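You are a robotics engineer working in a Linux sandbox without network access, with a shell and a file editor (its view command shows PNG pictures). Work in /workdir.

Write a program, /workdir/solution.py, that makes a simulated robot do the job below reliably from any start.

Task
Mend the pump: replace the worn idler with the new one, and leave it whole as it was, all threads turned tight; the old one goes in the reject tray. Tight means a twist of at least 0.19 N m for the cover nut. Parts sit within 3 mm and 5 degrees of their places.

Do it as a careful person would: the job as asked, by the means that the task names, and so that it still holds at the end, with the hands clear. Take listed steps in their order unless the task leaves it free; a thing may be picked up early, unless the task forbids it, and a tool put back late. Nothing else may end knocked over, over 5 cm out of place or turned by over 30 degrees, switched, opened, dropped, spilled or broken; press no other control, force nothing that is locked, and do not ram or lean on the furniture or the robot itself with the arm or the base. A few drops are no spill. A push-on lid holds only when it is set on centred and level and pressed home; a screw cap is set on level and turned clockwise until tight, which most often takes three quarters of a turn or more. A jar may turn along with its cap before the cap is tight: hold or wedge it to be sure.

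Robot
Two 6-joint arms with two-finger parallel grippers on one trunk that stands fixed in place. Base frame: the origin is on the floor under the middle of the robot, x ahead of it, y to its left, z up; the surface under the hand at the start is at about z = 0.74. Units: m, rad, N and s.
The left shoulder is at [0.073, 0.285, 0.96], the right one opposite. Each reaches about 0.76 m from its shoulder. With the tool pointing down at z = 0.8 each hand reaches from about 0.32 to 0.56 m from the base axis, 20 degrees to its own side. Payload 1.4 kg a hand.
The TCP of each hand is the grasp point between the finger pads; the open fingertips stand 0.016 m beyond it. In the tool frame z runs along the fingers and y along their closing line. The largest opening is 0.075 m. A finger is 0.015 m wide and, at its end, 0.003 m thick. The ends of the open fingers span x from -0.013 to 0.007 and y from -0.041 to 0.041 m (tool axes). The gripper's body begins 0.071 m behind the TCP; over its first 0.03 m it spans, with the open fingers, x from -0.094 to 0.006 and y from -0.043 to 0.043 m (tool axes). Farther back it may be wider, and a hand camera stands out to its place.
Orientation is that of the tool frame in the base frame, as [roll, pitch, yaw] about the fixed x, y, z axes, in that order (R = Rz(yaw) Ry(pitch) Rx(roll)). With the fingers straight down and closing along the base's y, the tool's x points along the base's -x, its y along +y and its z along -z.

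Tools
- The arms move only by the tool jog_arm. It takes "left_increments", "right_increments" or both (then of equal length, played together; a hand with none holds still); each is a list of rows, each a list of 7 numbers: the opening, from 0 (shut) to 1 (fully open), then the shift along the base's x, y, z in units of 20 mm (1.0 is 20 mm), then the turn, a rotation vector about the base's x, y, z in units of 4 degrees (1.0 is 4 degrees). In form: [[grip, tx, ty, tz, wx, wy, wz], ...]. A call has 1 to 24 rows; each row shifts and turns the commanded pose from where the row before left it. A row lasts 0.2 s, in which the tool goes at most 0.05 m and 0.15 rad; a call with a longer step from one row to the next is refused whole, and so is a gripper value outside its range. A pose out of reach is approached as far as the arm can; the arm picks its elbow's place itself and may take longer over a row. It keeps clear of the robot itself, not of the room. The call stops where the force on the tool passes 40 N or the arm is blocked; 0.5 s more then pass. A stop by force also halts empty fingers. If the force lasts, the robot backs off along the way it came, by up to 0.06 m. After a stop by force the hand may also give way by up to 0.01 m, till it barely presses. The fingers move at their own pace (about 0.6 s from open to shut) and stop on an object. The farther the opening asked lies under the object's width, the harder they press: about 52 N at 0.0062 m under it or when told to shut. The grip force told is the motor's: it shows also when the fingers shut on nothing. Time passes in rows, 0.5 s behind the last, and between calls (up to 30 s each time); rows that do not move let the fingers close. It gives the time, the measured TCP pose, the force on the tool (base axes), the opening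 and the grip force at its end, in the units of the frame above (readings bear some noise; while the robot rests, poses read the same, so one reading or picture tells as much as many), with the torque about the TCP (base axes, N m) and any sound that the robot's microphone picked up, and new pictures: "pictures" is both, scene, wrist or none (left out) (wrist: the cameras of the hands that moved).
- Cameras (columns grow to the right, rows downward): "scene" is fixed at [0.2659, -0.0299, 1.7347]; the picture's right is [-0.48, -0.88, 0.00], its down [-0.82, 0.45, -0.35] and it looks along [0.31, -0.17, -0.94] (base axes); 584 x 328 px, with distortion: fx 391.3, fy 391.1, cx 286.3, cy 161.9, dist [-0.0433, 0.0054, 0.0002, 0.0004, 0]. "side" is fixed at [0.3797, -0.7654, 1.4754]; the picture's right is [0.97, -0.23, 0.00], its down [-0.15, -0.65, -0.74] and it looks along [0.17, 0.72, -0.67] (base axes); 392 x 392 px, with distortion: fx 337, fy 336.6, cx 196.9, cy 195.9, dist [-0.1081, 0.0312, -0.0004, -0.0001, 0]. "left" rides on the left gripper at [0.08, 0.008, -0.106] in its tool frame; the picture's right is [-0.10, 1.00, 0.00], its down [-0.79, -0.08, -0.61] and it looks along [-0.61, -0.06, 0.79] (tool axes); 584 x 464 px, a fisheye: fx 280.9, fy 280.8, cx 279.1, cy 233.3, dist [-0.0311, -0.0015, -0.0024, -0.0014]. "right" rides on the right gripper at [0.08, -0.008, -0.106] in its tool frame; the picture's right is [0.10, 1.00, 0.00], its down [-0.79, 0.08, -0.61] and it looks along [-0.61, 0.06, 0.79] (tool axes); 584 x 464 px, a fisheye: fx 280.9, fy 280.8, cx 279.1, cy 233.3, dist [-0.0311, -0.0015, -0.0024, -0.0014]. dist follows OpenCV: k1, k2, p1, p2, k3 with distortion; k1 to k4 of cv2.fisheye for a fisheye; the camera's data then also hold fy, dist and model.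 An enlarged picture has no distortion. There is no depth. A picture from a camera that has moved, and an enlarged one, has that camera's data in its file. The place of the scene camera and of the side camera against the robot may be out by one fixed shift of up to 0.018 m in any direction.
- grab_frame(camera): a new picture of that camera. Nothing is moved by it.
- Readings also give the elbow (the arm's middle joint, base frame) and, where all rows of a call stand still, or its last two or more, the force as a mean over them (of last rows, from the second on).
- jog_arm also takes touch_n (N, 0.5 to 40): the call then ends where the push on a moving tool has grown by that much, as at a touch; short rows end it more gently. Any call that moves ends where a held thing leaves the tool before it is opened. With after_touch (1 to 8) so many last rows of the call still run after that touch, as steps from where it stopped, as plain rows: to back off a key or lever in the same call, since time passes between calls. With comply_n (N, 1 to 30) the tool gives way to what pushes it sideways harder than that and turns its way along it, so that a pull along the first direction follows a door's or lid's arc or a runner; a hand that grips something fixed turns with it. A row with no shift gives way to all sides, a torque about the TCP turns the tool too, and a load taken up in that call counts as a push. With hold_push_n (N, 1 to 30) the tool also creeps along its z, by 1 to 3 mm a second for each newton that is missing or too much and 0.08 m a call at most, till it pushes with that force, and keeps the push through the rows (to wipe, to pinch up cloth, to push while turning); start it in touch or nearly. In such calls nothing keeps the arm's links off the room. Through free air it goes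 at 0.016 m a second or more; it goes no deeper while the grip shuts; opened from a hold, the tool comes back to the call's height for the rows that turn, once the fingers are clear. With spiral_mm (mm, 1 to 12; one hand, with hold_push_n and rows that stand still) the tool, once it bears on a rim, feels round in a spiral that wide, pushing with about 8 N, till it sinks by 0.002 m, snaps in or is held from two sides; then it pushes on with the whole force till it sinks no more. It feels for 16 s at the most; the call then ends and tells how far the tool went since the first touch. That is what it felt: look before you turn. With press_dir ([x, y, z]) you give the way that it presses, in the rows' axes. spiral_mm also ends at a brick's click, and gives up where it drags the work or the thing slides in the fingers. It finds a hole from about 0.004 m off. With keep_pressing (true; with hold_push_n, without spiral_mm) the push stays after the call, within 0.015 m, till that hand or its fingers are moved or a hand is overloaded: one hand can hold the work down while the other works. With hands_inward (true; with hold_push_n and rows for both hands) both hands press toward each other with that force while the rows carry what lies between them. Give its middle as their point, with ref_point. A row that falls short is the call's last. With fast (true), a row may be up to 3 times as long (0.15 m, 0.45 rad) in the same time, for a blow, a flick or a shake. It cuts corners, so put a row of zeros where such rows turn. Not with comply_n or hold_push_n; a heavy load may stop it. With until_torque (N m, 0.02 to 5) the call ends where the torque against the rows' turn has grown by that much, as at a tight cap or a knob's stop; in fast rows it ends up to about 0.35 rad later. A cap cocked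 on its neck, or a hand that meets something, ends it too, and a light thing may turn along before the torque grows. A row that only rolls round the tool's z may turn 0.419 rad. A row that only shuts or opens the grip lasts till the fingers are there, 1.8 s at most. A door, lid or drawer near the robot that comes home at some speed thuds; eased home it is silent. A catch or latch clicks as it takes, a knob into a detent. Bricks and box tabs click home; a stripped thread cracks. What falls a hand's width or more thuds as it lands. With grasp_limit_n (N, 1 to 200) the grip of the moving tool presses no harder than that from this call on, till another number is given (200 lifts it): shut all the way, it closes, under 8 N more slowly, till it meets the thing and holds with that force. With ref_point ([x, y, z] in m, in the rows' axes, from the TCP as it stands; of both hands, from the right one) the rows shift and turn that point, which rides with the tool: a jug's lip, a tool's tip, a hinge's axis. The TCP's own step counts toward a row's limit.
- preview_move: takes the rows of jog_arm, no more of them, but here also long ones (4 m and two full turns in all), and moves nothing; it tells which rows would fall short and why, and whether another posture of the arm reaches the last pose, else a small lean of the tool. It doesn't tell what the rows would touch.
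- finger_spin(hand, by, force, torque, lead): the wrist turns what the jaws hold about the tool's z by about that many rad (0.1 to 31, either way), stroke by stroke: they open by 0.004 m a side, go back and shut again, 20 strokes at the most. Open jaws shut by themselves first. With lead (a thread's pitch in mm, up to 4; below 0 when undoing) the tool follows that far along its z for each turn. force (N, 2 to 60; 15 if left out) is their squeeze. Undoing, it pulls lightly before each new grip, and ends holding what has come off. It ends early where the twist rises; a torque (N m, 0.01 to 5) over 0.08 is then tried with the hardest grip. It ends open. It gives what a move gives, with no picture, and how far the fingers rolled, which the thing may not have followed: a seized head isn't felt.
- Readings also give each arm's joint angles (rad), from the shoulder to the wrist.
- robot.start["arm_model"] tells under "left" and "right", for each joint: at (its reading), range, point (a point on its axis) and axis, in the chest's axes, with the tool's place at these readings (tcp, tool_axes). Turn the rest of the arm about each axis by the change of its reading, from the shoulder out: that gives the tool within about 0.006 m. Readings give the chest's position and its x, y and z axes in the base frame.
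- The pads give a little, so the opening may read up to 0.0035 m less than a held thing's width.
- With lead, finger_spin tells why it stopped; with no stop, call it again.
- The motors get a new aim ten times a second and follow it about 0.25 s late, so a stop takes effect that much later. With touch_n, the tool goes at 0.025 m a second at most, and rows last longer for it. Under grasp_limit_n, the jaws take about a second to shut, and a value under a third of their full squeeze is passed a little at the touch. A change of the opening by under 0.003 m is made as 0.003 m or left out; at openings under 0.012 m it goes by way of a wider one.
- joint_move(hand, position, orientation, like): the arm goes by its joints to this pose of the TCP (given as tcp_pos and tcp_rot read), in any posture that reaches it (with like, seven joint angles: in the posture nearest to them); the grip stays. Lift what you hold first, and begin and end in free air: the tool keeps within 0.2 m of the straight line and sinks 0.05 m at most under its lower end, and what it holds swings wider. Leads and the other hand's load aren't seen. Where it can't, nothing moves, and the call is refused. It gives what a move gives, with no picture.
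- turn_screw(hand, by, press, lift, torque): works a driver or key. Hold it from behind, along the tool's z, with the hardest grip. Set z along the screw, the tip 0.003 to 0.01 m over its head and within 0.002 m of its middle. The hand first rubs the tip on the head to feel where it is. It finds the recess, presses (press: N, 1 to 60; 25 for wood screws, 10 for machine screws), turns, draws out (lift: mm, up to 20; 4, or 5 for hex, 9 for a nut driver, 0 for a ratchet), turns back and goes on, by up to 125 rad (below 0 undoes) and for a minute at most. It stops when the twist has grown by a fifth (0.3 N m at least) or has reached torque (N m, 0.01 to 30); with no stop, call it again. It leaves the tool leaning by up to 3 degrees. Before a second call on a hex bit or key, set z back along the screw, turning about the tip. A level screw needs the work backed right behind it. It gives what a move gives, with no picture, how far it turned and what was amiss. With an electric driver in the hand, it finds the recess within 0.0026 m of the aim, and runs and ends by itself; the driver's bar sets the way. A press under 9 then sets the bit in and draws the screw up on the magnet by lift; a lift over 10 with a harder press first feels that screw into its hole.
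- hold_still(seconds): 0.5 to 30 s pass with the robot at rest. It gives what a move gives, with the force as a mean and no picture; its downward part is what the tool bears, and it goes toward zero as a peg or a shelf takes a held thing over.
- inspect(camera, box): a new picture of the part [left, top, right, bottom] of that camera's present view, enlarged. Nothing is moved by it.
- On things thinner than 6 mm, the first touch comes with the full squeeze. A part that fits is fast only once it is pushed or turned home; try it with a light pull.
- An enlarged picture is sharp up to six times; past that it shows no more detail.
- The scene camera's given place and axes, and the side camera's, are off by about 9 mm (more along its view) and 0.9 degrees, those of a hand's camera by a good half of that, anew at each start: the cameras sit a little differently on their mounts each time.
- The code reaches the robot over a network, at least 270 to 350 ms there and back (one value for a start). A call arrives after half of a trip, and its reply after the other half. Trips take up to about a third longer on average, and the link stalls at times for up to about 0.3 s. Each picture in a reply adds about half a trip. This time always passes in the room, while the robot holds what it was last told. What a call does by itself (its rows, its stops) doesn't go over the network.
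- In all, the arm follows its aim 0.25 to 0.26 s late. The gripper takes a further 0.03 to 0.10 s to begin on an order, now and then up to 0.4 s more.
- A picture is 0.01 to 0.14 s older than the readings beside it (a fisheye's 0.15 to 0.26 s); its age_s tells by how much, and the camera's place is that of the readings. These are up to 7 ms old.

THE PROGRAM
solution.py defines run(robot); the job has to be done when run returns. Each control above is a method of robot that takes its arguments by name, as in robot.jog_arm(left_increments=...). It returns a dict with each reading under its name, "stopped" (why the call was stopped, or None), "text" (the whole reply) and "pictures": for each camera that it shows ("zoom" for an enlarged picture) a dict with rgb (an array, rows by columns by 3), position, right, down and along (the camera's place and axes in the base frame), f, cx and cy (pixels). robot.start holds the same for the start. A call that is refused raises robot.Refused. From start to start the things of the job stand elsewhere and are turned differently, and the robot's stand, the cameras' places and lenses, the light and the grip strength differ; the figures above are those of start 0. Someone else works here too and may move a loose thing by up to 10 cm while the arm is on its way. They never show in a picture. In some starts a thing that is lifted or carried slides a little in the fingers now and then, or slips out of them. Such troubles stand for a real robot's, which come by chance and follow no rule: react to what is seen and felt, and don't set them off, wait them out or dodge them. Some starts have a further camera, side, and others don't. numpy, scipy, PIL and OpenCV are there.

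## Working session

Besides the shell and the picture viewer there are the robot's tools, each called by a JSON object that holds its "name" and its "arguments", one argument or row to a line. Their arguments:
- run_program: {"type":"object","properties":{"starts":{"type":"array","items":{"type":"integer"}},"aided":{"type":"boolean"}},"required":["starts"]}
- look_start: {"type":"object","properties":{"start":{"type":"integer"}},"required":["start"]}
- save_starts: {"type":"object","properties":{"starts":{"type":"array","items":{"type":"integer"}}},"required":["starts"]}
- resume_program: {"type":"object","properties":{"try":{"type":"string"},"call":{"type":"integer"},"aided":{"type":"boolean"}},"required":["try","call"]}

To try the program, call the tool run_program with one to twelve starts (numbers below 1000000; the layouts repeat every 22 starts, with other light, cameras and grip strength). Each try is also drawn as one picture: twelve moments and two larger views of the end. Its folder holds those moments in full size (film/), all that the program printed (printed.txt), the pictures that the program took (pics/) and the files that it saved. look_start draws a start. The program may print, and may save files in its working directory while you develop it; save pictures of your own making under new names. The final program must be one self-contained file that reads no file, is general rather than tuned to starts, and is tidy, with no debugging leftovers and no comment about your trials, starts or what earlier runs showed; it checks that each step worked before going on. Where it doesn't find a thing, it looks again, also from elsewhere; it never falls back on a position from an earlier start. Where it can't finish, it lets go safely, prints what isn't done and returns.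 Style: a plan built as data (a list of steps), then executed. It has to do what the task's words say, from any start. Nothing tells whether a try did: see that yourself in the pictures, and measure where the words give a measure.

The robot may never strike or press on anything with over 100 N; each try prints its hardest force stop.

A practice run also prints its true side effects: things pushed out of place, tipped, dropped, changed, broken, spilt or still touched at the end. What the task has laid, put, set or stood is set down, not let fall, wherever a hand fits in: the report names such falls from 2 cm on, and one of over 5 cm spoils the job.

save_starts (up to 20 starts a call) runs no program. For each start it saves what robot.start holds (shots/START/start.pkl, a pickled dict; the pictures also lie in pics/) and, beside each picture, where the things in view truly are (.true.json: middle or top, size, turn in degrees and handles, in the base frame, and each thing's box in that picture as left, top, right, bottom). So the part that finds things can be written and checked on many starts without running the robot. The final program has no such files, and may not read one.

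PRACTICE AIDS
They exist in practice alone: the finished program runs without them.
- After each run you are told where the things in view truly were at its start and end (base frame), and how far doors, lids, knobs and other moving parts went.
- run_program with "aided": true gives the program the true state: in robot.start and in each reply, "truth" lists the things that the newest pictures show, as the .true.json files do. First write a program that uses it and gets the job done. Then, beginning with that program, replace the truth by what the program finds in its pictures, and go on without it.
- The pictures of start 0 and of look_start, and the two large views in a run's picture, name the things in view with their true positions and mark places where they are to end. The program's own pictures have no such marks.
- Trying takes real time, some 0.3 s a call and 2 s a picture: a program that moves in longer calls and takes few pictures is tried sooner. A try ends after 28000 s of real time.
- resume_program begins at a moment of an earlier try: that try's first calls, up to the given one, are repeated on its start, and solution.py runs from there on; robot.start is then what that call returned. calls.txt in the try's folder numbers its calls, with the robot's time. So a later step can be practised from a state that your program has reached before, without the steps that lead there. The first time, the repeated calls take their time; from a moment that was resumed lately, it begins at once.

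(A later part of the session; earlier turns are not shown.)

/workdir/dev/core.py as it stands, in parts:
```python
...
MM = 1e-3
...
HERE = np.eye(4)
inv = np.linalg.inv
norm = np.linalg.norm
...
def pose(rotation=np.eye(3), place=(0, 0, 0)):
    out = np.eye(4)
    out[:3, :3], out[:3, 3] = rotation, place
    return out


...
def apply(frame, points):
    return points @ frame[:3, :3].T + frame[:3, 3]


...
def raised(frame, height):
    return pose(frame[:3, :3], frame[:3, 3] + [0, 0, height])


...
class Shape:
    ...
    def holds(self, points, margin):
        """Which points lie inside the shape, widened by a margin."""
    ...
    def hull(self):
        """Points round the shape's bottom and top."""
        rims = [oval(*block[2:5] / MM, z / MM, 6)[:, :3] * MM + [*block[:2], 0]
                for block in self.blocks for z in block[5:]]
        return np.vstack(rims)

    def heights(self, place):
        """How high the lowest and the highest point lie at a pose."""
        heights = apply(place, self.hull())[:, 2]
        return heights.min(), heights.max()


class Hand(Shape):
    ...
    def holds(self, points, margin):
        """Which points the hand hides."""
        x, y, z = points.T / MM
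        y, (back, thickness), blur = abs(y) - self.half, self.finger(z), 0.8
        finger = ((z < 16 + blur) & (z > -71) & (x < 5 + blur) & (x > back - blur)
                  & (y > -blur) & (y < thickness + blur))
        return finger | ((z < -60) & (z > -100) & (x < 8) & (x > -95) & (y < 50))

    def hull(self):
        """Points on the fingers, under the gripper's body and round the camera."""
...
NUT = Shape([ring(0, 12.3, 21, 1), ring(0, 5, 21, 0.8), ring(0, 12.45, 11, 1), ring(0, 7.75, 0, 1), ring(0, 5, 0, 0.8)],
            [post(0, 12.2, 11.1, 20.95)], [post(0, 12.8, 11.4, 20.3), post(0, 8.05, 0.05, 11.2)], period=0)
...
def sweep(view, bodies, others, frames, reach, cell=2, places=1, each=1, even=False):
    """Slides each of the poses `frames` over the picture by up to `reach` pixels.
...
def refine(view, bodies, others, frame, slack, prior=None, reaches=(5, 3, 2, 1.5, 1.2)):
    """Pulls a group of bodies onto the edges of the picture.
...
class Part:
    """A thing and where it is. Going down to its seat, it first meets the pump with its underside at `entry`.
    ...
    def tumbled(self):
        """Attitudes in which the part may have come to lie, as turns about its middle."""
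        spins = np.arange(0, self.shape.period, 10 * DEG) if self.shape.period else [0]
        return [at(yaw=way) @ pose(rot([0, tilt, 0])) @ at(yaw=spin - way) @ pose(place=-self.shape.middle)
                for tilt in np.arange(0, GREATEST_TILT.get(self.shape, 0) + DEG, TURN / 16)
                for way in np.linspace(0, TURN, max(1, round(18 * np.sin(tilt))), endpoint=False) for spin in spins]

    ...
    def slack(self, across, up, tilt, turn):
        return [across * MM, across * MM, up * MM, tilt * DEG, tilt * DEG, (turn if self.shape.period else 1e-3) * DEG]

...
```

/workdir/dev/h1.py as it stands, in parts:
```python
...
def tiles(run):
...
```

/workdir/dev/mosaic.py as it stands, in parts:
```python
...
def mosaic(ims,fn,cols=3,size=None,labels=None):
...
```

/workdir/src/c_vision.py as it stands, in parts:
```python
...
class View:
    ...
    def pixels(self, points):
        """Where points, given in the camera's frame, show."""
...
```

```bash
cd /workdir/dev && cat harness.py build.py ed.py && echo ---- && cat h1.py && echo ---- && cat h5.py && echo ---- && cat h4.py && echo ---- && cat e6.py && cat show.py pr.sh
```

```text
KEY_WORDS=('Setback','FOUND','Hopeless','Trying','ASTRAY','TRUTH','FINISHED','Error','Trouble:','Astray:','Refused','draw_tight','crack','Not done','NOTE')
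import io,pickle,traceback,time,os,sys,glob,functools
np.set_printoptions(precision=2,suppress=True,linewidth=220)
STOP_AFTER=99; EXPERIMENT=None
def fmt(T): return f"{T[:3,3]*1000} r{rvec(T)/DEG} tilt{tilt_of(T)/DEG:.0f}" if T[2,2]>-0.5 else f"{T[:3,3]*1000} yaw{yaw_of(T)/DEG:.1f} lean{180-tilt_of(T)/DEG:.1f}"
def fg(g): return f"{g[:3]*1000} r{g[3:]/DEG}"
def short(r): return f"t{r.get('time_s')} F{r.get('right_force')} M{r.get('right_moment')} w{r.get('right_gripper_width')} g{r.get('right_gripper_force')} "+' | '.join(l for l in r['text'].split('\n') if not l.startswith(('time_s','left_','right_','chest','right joints allow','truth')))[:330]
class Log:
    def __init__(s,robot): s.r=robot; s.start=robot.start; s.Refused=robot.Refused; s.n=0; s.t=0; s.pics={}; s.log=[]
    def __getattr__(s,n):
        def f(**k):
            r=getattr(s.r,n)(**k); s.n+=1; s.t=r.get('time_s',s.t)
            s.log.append((s.n,n,k,{a:b for a,b in r.items() if a!='pictures'}))
            if n in('inspect','grab_frame'):
                p=dict(list(r['pictures'].values())[0]); p['rgb']=cv2.imencode('.jpg',p['rgb'],[cv2.IMWRITE_JPEG_QUALITY,97])[1]; s.pics[s.n]=[p,None]
            else:
                o={a:b for a,b in k.items() if 'increments' not in a}
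                if o or r['stopped'] or 'heard' in r['text'] or 'sound' in r['text']: say(f"#{s.n} {o} {short(r)}")
            return r
        return f
DEPTH=[0]
def say(*a): print('  '*DEPTH[0]+' '.join(map(str,a)))
def snapshot(job): return dict(parts={n:(p.place if p in job.standing() else None,p.seated) for n,p in job.parts.items()},held=job.held and job.held.name,in_hand=job.grip and inv(job.grip.tool),tool=job.arm.tool,mount=job.arm.mount,width=job.arm.width)
def show(v):
    if isinstance(v,Part): return v.name
    if isinstance(v,Grip): return f'grip w{v.width*1e3:.0f} o{v.opening*1e3:.0f} {fmt(v.tool)}'
    if isinstance(v,Match): return f'{v.support:.2f}/{v.count}'
    if isinstance(v,np.ndarray) and v.shape==(3,): return str(v*1000)
    if isinstance(v,np.ndarray) and v.shape==(4,4): return fmt(v)
    if isinstance(v,(float,np.floating)): return f'{v:.4f}'
    if isinstance(v,tuple): return '('+','.join(map(show,v))+')'
    if isinstance(v,(list,View)) or callable(v): return '.'
    return str(v)
def traced(name,enter=True):
    f=getattr(Job,name)
    @functools.wraps(f)
    def g(job,*a,**k):
        head=f"{name}({', '.join(map(show,a))})"
        if enter: say(f"> {head} #{job.robot.n} t{job.robot.t}"); DEPTH[0]+=1
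        if name not in('see_held','any_way_up'): MATCHES.clear()
        before=job.arm.tool
        try: r=f(job,*a,**k)
        finally:
            if enter: DEPTH[0]-=1
            if job.robot.n in job.robot.pics: job.robot.pics[job.robot.n][1]=snapshot(job)
        if name=='see': say(f"see #{job.robot.n} {' '.join(MATCHES)} jump {fg(gap(before,job.arm.tool))}"+(f" carried {fmt(job.carried())} hand {inv(job.grip.tool)[:3,3]*1000}" if job.held else f" tool {fmt(job.arm.tool)}"))
        elif name=='examine': say(f"examine #{job.robot.n} {a[0].name} {r} {' '.join(MATCHES)} guess {a[1][:3,3]*1000} -> {fmt(a[0].place) if r else ''}")
        elif name=='see_held': pass
        elif name=='any_way_up': say(f'any_way_up #{job.robot.n} {a[2]*1000} {show(r)}',fmt(job.arm.camera@r.frame) if r.count else '')
        elif r is not None or not enter: say(f"= {head} -> {show(r)}")
        return r
    setattr(Job,name,g)
MATCHES=[]
_follow=follow
def follow(*a,**k):
    m=_follow(*a,**k); MATCHES.append(f'{m.support:.2f}/{m.count}'); return m
for n in 'take lift set_down insert regrip comes_off overlook find steer hunt park fetch'.split(): traced(n)
for n in 'see see_held any_way_up examine gauge grip_for any_grip choose_goal stroke twist draw_tight'.split(): traced(n,False)
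def save_state(job,index):
    a=job.arm
    st=dict(index=index,n=job.robot.n,arm={k:v for k,v in a.__dict__.items() if k not in('robot','chain','lens','reply')},chain=a.chain.__dict__,lens={**a.lens.__dict__,'blurred':{}},bench=(job.bench.bare,job.bench.strange),
            parts={n:(p.place,p.seated,p.seat,p.lost,p.dropped) for n,p in job.parts.items()},held=job.held and job.held.name,grip=job.grip and job.grip.__dict__)
    pickle.dump(st,open(f'state_{job.robot.n}.pkl','wb'))
def load_state(robot,path):
    st=pickle.load(open(path,'rb')); now=robot.start
    robot.start=pickle.load(open('/workdir/shots/0/start.pkl','rb')); job=Job(robot); robot.start=now
    job.arm.__dict__.update(st['arm']); job.arm.chain.__dict__.update(st['chain']); job.arm.lens.__dict__.update(st['lens']); job.bench.bare,job.bench.strange=st['bench']
    for n,v in st['parts'].items():
        p=job.parts[n]; p.place,p.seated,p.seat=v[:3]
        if len(v)>3: p.lost,p.dropped=v[3:]
    job.held=st['held'] and job.parts[st['held']]; robot.n=st['n']; index=st['index']
    if 'grip' in st:
        if st['grip']: job.grip=Grip(HERE,(0,0,0)); job.grip.__dict__.update(st['grip'])
    else:
        index={5:4,6:5,7:5}.get(index,index-2*(index>7))
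        if job.held: job.grip=Grip(inv(st['in_hand']),job.held.holds[0]); job.held.place=job.carried()
    if LOST: p=job.parts[LOST]; p.lost,p.seated=True,False
    return job,index
LOST=None
RESUME=None; INDEX=[0]
_find=Job.find
def find(job,part,*a):
    save_state(job,INDEX[0]); say('ASTRAY',part.name,'state',job.robot.n)
    try: _find(job,part,*a); say('FOUND',job.robot.n,fmt(part.place),'base',apply(job.arm.in_base(part.place),part.shape.middle)*1000)
    finally: say('TRUTH',[(t['name'],t['centre'],t.get('tilt')) for r in job.robot.log[-6:] for t in r[3].get('truth',[]) if part.name.split()[-1] in t['name']][-2:])
Job.find=find
def run(robot):
    REAL=sys.stdout; sys.stdout=BUF=io.StringIO()
    robot=Log(robot); t0=time.process_time()
    job,first=load_state(robot,'/workdir/runs/'+RESUME) if RESUME else (Job(robot),0)
    try:
        if EXPERIMENT: EXPERIMENT(job)
        else:
            for index,step in list(enumerate(PLAN))[first:STOP_AFTER]:
                say(f'===== {index} {step[0].__name__} {step[1:]} #{robot.n} t{robot.t} cpu{time.process_time()-t0:.0f}')
                INDEX[0]=index; job.carry_out(*step); save_state(job,index+1)
                if step[0].__name__=='read_drive': say('drive',fmt(job.parts['driving gear'].place))
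                if index in(1,2,3): say('errors',job.arm.errors[:6]/DEG,job.arm.errors[6:]*1000,'pump',fmt(job.arm.pump()),'mount',fg(gap(MOUNT,job.arm.mount)))
            say(f'FINISHED #{robot.n} t{robot.t} cpu{time.process_time()-t0:.0f}')
    except Exception: traceback.print_exc(file=sys.stdout)
    out=sys.stdout=REAL; open('log.txt','w').write(BUF.getvalue()); print('\n'.join(l.strip()[:170] for l in BUF.getvalue().split('\n') if any(w in l for w in KEY_WORDS)))
    pickle.dump(robot.pics,open('pics.pkl','wb')); pickle.dump(robot.log,open('log.pkl','wb'))
import sys,glob
src=''.join(open(f).read() for f in sorted(glob.glob('/workdir/src/*.py')))
open('/workdir/dev/core.py','w').write(src)
if len(sys.argv)>1:
    src+='\n'+open('/workdir/dev/harness.py').read()+'\n'+''.join(open('/workdir/dev/'+a).read() if a.endswith('.py') else a+'\n' for a in sys.argv[1:])
open('/workdir/solution.py','w').write(src.rstrip()+'\n')
class Ed:
    def __init__(s,f): s.f='/workdir/src/'+f; s.s=open(s.f).read()
    def __enter__(s): return s
    def __call__(s,a,b):
        assert s.s.count(a)==1,(s.s.count(a),a); s.s=s.s.replace(a,b)
    def method(s,name,text):
        import re
        m=re.search(r'^(    @staticmethod\n)?    def '+name+r'\(.*?(?=^    def |^    @|^    # ----|^\S|\Z)',s.s,re.S|re.M); assert m,name
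        tail=m.group(0)[len(m.group(0).rstrip('\n')):]
        s.s=s.s[:m.start()]+(text.strip('\n')+tail if text else '')+s.s[m.end():]
    def __exit__(s,t,*a):
        if t is None: open(s.f,'w').write(s.s)
----
"""collect rummage candidates on tiles"""
import sys,time,re; sys.path.insert(0,'/workdir/dev')
from show import *
cv2.setNumThreads(1)
np.set_printoptions(precision=2,suppress=True,linewidth=200)
TR={'018_start12':('first nut',[0.388,-0.297,0.752],68,[.52,-.2]),'019_start1':('second nut',[0.428,-0.031,0.762],180,[.47,-.1]),'020_start3':('second nut',[0.535,-0.207,0.807],68,[.52,-.25]),'021_start11':('second nut',[0.464,-0.009,0.752],68,[.47,-.2])}
def tiles(run):
    P=load(run); name,tr,tilt,pump=TR[run]; tr=np.array([-(tr[1]-pump[1]),tr[0]-pump[0],tr[2]-.74])
    if run.startswith('018'):
        for n,m in re.findall(r'any_way_up #(\d+) \[(.*?)\]',open(f'/workdir/runs/{run}/log.txt').read()):
            m=np.array(m.split(),float)*MM; P[int(n)][1].update(middle=m,reach=.08,rises=np.array([0,28,56,84] if norm(m)<.17 else [0])*MM)
    for i,(p,s) in P.items():
        if s and 'middle' in s:
            C=s['tool']@s['mount']; B=[(SH[n],pl) for n,(pl,_) in s['parts'].items() if pl is not None]
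            yield i,View(p),s,C,B,placed(B,inv(C))+[(Hand(s['width']),inv(s['mount']))],tr,tilt
if __name__=='__main__':
  for run in sys.argv[1:]:
    out={}; part=Part('n',NUT); t0=time.time()
    for i,v,s,C,B,others,tr,tilt in tiles(run):
        middle=s['middle']; sight=C[:3,3]-middle
        frames=[inv(C)@pose(place=middle+sight*r/sight[2])@a for r in s['rises'] for a in part.tumbled()]
        out[i]=[(m.frame,m.support,m.count) for m in rummage(v,NUT,others,frames,s['reach']*v.focal[0]/norm(sight),part.slack(15,15,15,15))]
    print(run,len(out),time.time()-t0); pickle.dump(out,open(f'cand_{run}.pkl','wb'))
----
from h1 import *
def rests(shape,W,B):
    p=apply(raised(W,-10*MM),shape.hull())
    return -15*MM<shape.heights(W)[0] and (p[:,2].min()<3*MM or any(sh.holds(apply(inv(pl),p),3*MM).any() for sh,pl in B))
for run in TR:
    cand=pickle.load(open(f'cand_{run}.pkl','rb')); false=[]
    for i,v,s,C,B,others,tr,tilt in tiles(run):
        T=[]
        for F,sup,cnt in cand[i]:
            if sup<.5 or cnt<30: continue
            W=C@F; c=apply(W,NUT.middle); lk=likeness(v,NUT,others,F)
            if min([norm(apply(pl,sh.middle)-c) for sh,pl in B if sh is NUT]+[1])<.015: continue
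            if norm(c-tr)<.014 and abs(tilt_of(W)/DEG-tilt)<10: T.append((round(lk,2),round(sup,2),rests(NUT,W,B)))
            else: false.append((round(lk,2),i,round(sup,2),rests(NUT,W,B),(c*1e3).round(),round(tilt_of(W)/DEG)))
        pix=v.pixels(apply(inv(C),tr)); vis=len(in_sight(v,[(NUT,inv(C)@pose(place=tr)@at(z=-10))],others)[0])
        if ((pix>20)&(pix<v.size-20)).all() and norm(tr-s['middle'])<.09 and vis>60 or T: print(run,i,'visible',vis,'scale %.1f'%(v.focal[0]*MM/norm(tr-C[:3,3])),'dist %.0f'%(norm((tr-s['middle'])[:2])*1e3),*(max(T) if T else ['MISS']))
    for f in sorted(false,key=lambda f:-f[0])[:7]: print('   false',*f)
----
from h1 import *
want={'020_start3':(594,633,652),'021_start11':(533,540,587),'019_start1':(325,366,343)}
ims=[];L=[]
for run,ids in want.items():
    cand=pickle.load(open(f'cand_{run}.pkl','rb'))
    for i,v,s,C,B,others,tr,tilt in tiles(run):
        if i in ids:
            im=v.rgb.copy()
            for k,(F,sup,cnt) in enumerate(cand[i][::3]):
                for x,y in v.pixels(in_sight(v,[(NUT,F)],[])[0]): im[int(y),int(x)]=(0,255,255)
            x,y=v.pixels(apply(inv(C),tr)); cv2.circle(im,(int(x),int(y)),55,(255,0,255),1); ims.append(im); L.append(i)
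mosaic(ims,'m1.png',3,500,L)
----
def EXPERIMENT(job):
    part=job.parts[LOST]
    def stub(view,p,middle,reach,rises=(0,)):
        job.robot.pics[job.robot.n][1]=dict(snapshot(job),middle=middle,reach=reach,rises=rises,pump=job.arm.in_base(HERE)); return Match(HERE)
    job.any_way_up=stub; job.spot=lambda *a:False
    global HEADINGS; HEADINGS=HEADINGS[1:3]
    job.find(part)
"""show.py RUN cols size [-raw] ids..  (no ids: list)"""
import sys,pickle
sys.path.insert(0,'/workdir/dev')
from mosaic import *
from core import *
SH={'housing':BASE,'driving gear':DRIVE,'tray':TRAY,'pulley':PULLEY,'first nut':NUT,'second nut':NUT,'cover':COVER,'worn idler':IDLER,'new idler':IDLER}
def load(run):
    P=pickle.load(open(f'/workdir/runs/{run}/pics.pkl','rb'))
    for p in P.values(): p[0]['rgb']=cv2.imdecode(p[0]['rgb'],1)
    return P
def overlay(p,s):
    v=View(p);im=v.rgb.copy()
    if s is None: return im
    C=inv(s['tool']@s['mount'])
    B=[(SH[n],C@pl) for n,(pl,_) in s['parts'].items() if pl is not None]
    H=[(Hand(s['width']),inv(s['mount']))]+([(SH[s['held']],inv(s['mount'])@s['in_hand'])] if s['held'] else [])
    for bs,os,col in((B,H,(0,255,255)),(H,B,(255,0,255))):
        if bs:
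            pts,_=in_sight(v,bs,os)
            for x,y in v.pixels(pts): im[int(round(y)),int(round(x))]=col
    return im
if __name__=='__main__':
    P=load(sys.argv[1]);a=sys.argv[4:];raw='-raw' in a;ids=[int(x) for x in a if x!='-raw']
    if not ids: print(list(P))
    else: mosaic([P[i][0]['rgb'] if raw else overlay(*P[i]) for i in ids],'/workdir/dev/m1.png',int(sys.argv[2]),int(sys.argv[3]),ids)
#!/bin/bash
# pr.sh RUN from to : print steps compactly
sed -n "/===== $2 /,/===== ${3:-99} /p" /workdir/runs/$1/log.txt | sed -e 's/(right hand): the force on the tool changed by as much as was asked.*/TOUCH/' -e 's/stops so far: [0-9]*, the hardest at [0-9]* N//' -e 's/  */ /2g' | cut -c1-${W:-200} | grep -v '^ *> regrip\|^    ~\|^  File\|^ *\^'
```

```bash
cd /workdir && python3 dev/build.py && cd dev && cat > h6.py <<'E'
from h1 import *
want={'020_start3':(594,633,652),'021_start11':(533,540,587),'019_start1':(325,366,343),'018_start12':(131,168,150)}
ims=[];L=[]
for run,ids in want.items():
    for i,v,s,C,B,others,tr,tilt in tiles(run):
        if i in ids:
            im=v.rgb.copy()
            x,y=v.pixels(apply(inv(C),tr)); cv2.circle(im,(int(x),int(y)),55,(255,0,255),1); ims.append(im); L.append(i)
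mosaic(ims,'m1.png',4,400,L)
E
python3 h6.py; python3 h5.py
```

```text
018_start12 131 visible 116 scale 2.3 dist 19 MISS
018_start12 152 visible 175 scale 0.9 dist 19 MISS
018_start12 168 visible 182 scale 2.3 dist 19 0.33 0.53 True
018_start12 186 visible 145 scale 1.7 dist 19 0.59 0.82 True
   false 0.5 197 0.62 True [18. -1. 60.] 163
   false 0.49 154 0.51 True [22. -1. 61.] 18
   false 0.49 156 0.76 True [17. -1. 54.] 167
   false 0.47 198 0.56 True [-53. -13.  84.] 23
   false 0.44 137 0.56 True [-49. -12.  81.] 25
   false 0.44 191 0.51 True [19. -3. 57.] 14
   false 0.44 191 0.54 True [19. -5. 59.] 13
019_start1 300 visible 175 scale 2.0 dist 59 0.76 0.89 True
019_start1 304 visible 175 scale 2.4 dist 63 0.79 0.88 True
019_start1 321 visible 124 scale 2.5 dist 59 0.58 0.89 True
019_start1 325 visible 124 scale 1.9 dist 63 0.48 0.9 True
019_start1 341 visible 116 scale 1.5 dist 59 0.94 0.99 True
019_start1 343 visible 116 scale 1.6 dist 63 MISS
019_start1 366 visible 110 scale 1.9 dist 59 MISS
019_start1 370 visible 109 scale 2.3 dist 63 0.55 0.94 True
   false 0.97 341 1.0 True [-69. -41.  15.] 8
   false 0.96 343 1.0 True [-69. -41.  14.] 4
   false 0.94 343 1.0 True [-69. -41.  14.] 6
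   false 0.94 343 0.99 True [-68. -41.  15.] 8
   false 0.92 341 0.98 True [-71. -42.  14.] 7
   false 0.92 343 1.0 True [-69. -42.  14.] 4
   false 0.87 343 1.0 True [-68. -41.  13.] 9
020_start3 594 visible 182 scale 2.8 dist 21 MISS
020_start3 613 visible 169 scale 2.7 dist 21 0.66 0.85 True
020_start3 633 visible 116 scale 2.4 dist 21 MISS
020_start3 652 visible 145 scale 2.0 dist 21 MISS
020_start3 668 visible 188 scale 1.0 dist 21 MISS
   false 0.53 613 0.55 True [18. -3. 58.] 29
   false 0.5 616 0.94 True [18. -0. 49.] 3
   false 0.47 616 0.56 True [58. -3. 93.] 36
   false 0.46 613 0.57 True [-34.  18.  74.] 17
   false 0.46 616 0.92 True [18. -0. 49.] 1
   false 0.46 633 0.83 True [-47. -46.  16.] 81
   false 0.46 633 0.85 True [-52. -45.  20.] 79
021_start11 533 visible 150 scale 2.3 dist 14 0.47 0.94 True
021_start11 540 visible 150 scale 2.7 dist 107 0.48 0.87 True
   false 0.57 534 1.0 True [17. -1. 48.] 5
   false 0.57 554 0.66 False [-43. -81. 145.] 40
   false 0.57 554 0.64 False [-43. -81. 146.] 41
   false 0.56 534 0.99 True [17. -1. 49.] 3
   false 0.55 554 0.76 False [-43. -82. 137.] 7
   false 0.54 554 0.76 False [-43. -82. 137.] 6
   false 0.53 554 0.74 False [-43. -82. 136.] 7
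```

View /workdir/dev/m1.png

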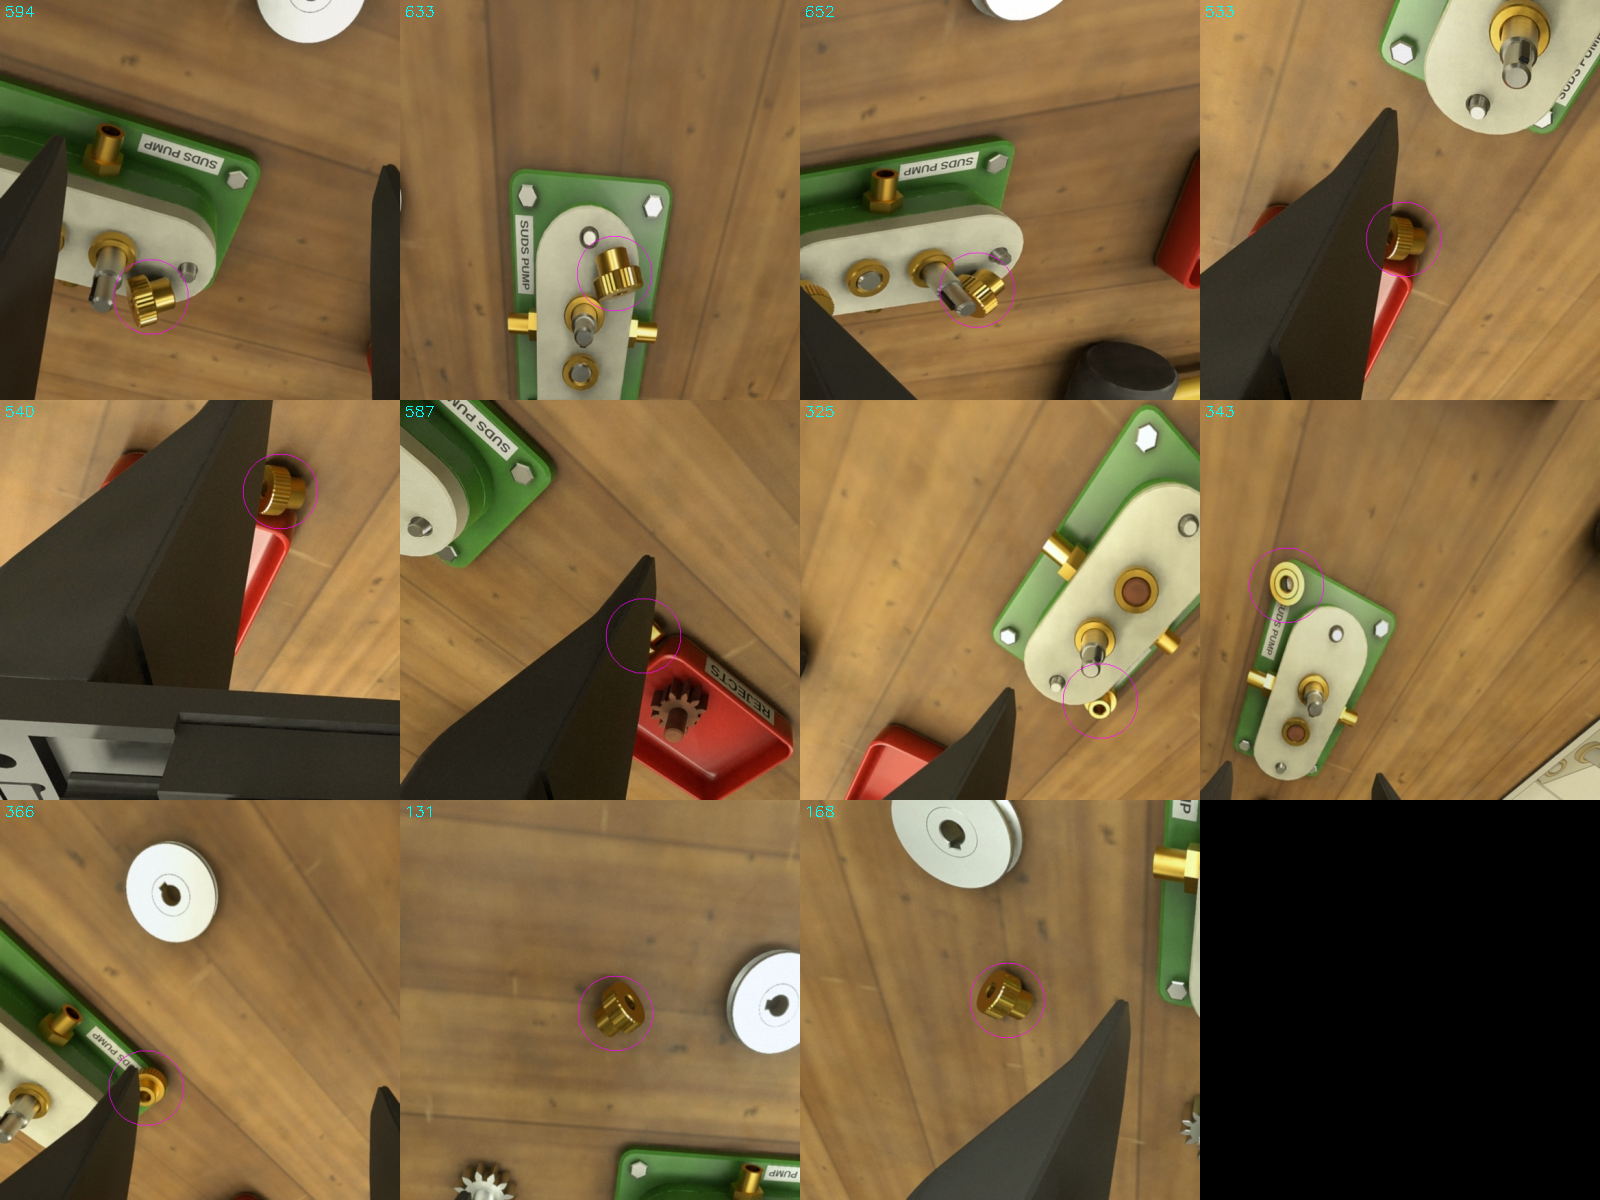

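```bash
cd /workdir/dev && cat > h7.py <<'E'
from h1 import *
want={'020_start3':(594,633,652),'021_start11':(533,540,587),'019_start1':(325,366,343),'018_start12':(131,168,152)}
ims=[];L=[]
for run,ids in want.items():
    for i,v,s,C,B,others,tr,tilt in tiles(run):
        if i in ids:
            f=cv2.GaussianBlur(v.rgb.astype(np.float32),(0,0),1.2)+4
            r,g,b=f.transpose(2,0,1)
            y=np.log(g/b); rg=np.log(r/g)
            q=y-1.0*rg
            im=np.dstack([np.clip(q*200,0,255)]*3).astype(np.uint8)
            im[(q>0.55)&(rg>0)]=(255,255,0)
            x,y=v.pixels(apply(inv(C),tr)); cv2.circle(im,(int(x),int(y)),55,(255,0,255),1); ims.append(im); L.append(i)
mosaic(ims,'m1.png',4,400,L)
import glob
ims=[cv2.imread(f'/workdir/shots/{k}/pics/000_right.png')[...,::-1] if glob.glob(f'/workdir/shots/{k}/pics/000_right.png') else np.zeros((10,10,3),np.uint8) for k in range(24)]
mosaic(ims,'m2.png',6,260,list(range(24)))
E
python3 h7.py; ls /workdir/shots/1/pics
```

```text
000_left.json
000_left.png
000_left.true.json
000_right.json
000_right.png
000_right.true.json
000_scene.json
000_scene.png
000_scene.true.json
000_side.json
000_side.png
000_side.true.json
```

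View /workdir/dev/m1.png

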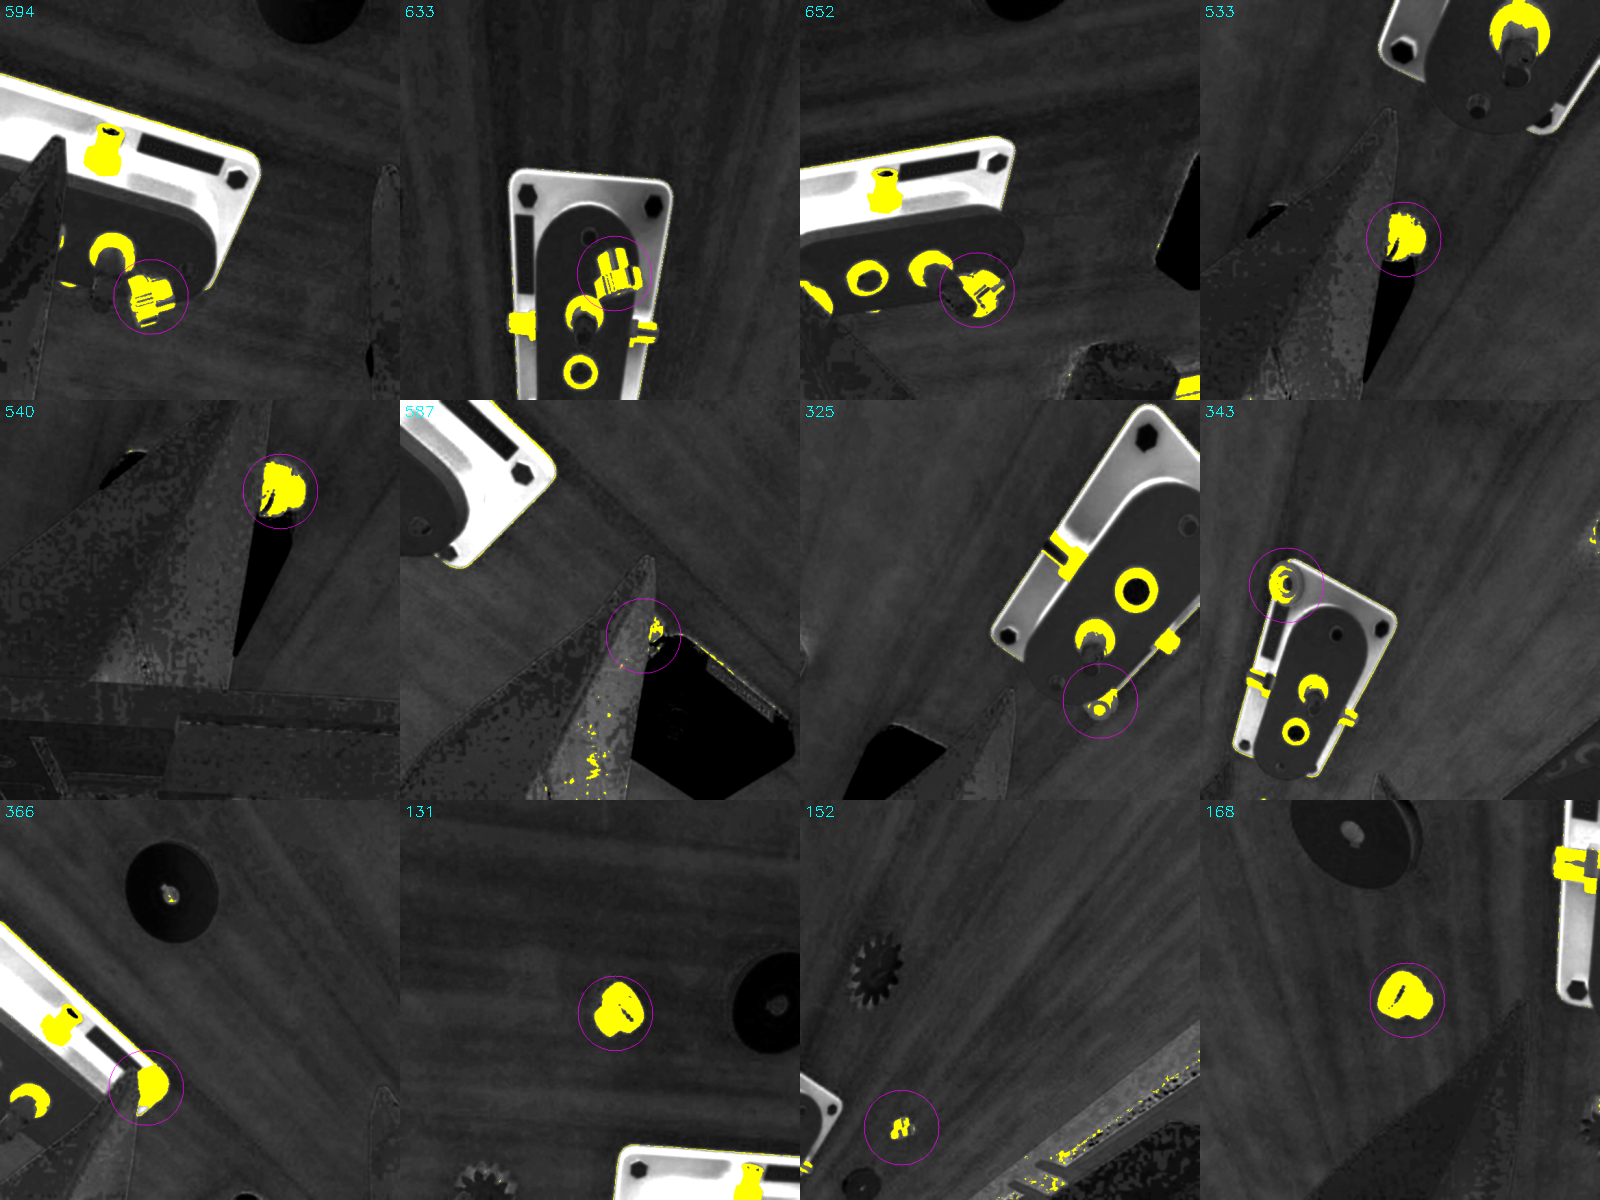

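View /workdir/dev/m2.png

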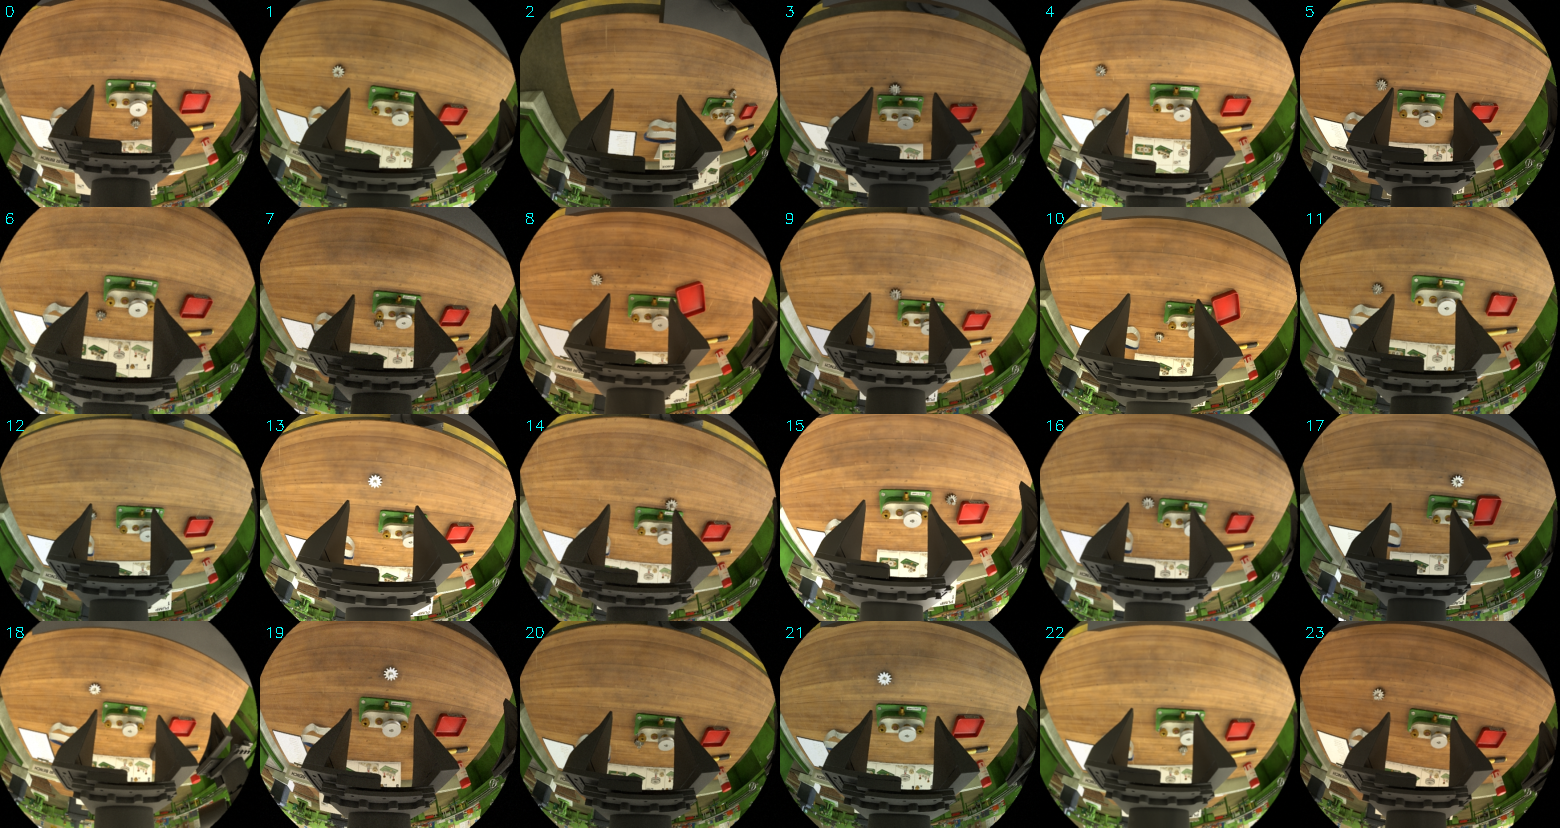

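```bash
cd /workdir/dev && cat > h8.py <<'E'
from h1 import *
import core
def brassy(view):
    red,green,blue=np.moveaxis(cv2.GaussianBlur(view.rgb.astype(np.float32),(0,0),1.2)+4,2,0)
    yellow=green**2/(red*blue)
    return (yellow>1.35*np.median(yellow))&(red>green)
def spots(view,size,keep):
    dens=cv2.GaussianBlur(brassy(view).astype(np.float32),(0,0),size/2); out=[]
    while len(out)<keep and dens.max()>0.2:
        r,c=np.unravel_index(dens.argmax(),dens.shape); out.append((c,r,dens.max())); cv2.circle(dens,(int(c),int(r)),int(1.4*size),0,-1)
    return out
def rests(shape,W,B):
    p=apply(raised(W,-8*MM),shape.hull())
    return -15*MM<shape.heights(W)[0] and (p[:,2].min()<7*MM or any(sh.holds(apply(inv(pl),p),2*MM).any() for sh,pl in B))
def buried(shape,W,B):
    p=apply(W,shape.middle+0.6*(shape.hull()-shape.middle))
    return max(sh.holds(apply(inv(pl),p),0).mean() for sh,pl in B)
if __name__=='__main__':
  for run in sys.argv[1:]:
    out={}; part=Part('n',NUT); t0=time.time()
    for i,v,s,C,B,others,tr,tilt in tiles(run):
        scale=v.focal[0]*MM/norm(s['middle']-C[:3,3]); out[i]=[]
        if scale<1.3: continue
        mask=brassy(v)
        for c,r,d in spots(v,12*scale,6):
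            ray=C[:3,:3]@np.r_[(np.array([c,r])-v.centre)/v.focal,1]; middle=C[:3,3]+ray*(0.011-C[2,3])/ray[2]
            sight=C[:3,3]-middle
            frames=[inv(C)@pose(place=middle+sight*r/sight[2])@a for r in s['rises'] for a in part.tumbled()]
            cell=max(2,round(12*scale/13)); reaches=(2.5*cell,1.7*cell,cell,max(3,cell/2),2,1.5,1.2)
            for even in (0,1):
              for rank,st in enumerate(sweep(v,[(NUT,HERE)],[],frames,9*scale,cell,1,10,even)):
                m=refine(v,[(NUT,HERE)],others,st,part.slack(15,15,15,15),reaches=reaches)
                out[i].append((m.frame,m.support,m.count,even,rank,(c,r),d))
    print(run,len(out),time.time()-t0); pickle.dump(out,open(f'cand2_{run}.pkl','wb'))
E
time (python3 h8.py 018_start12 019_start1 & python3 h8.py 020_start3 021_start11; wait)
```

```text
Still running in the background as job /tmp/bash_jobs.1000/024503a39b27 (pid 5289).
```

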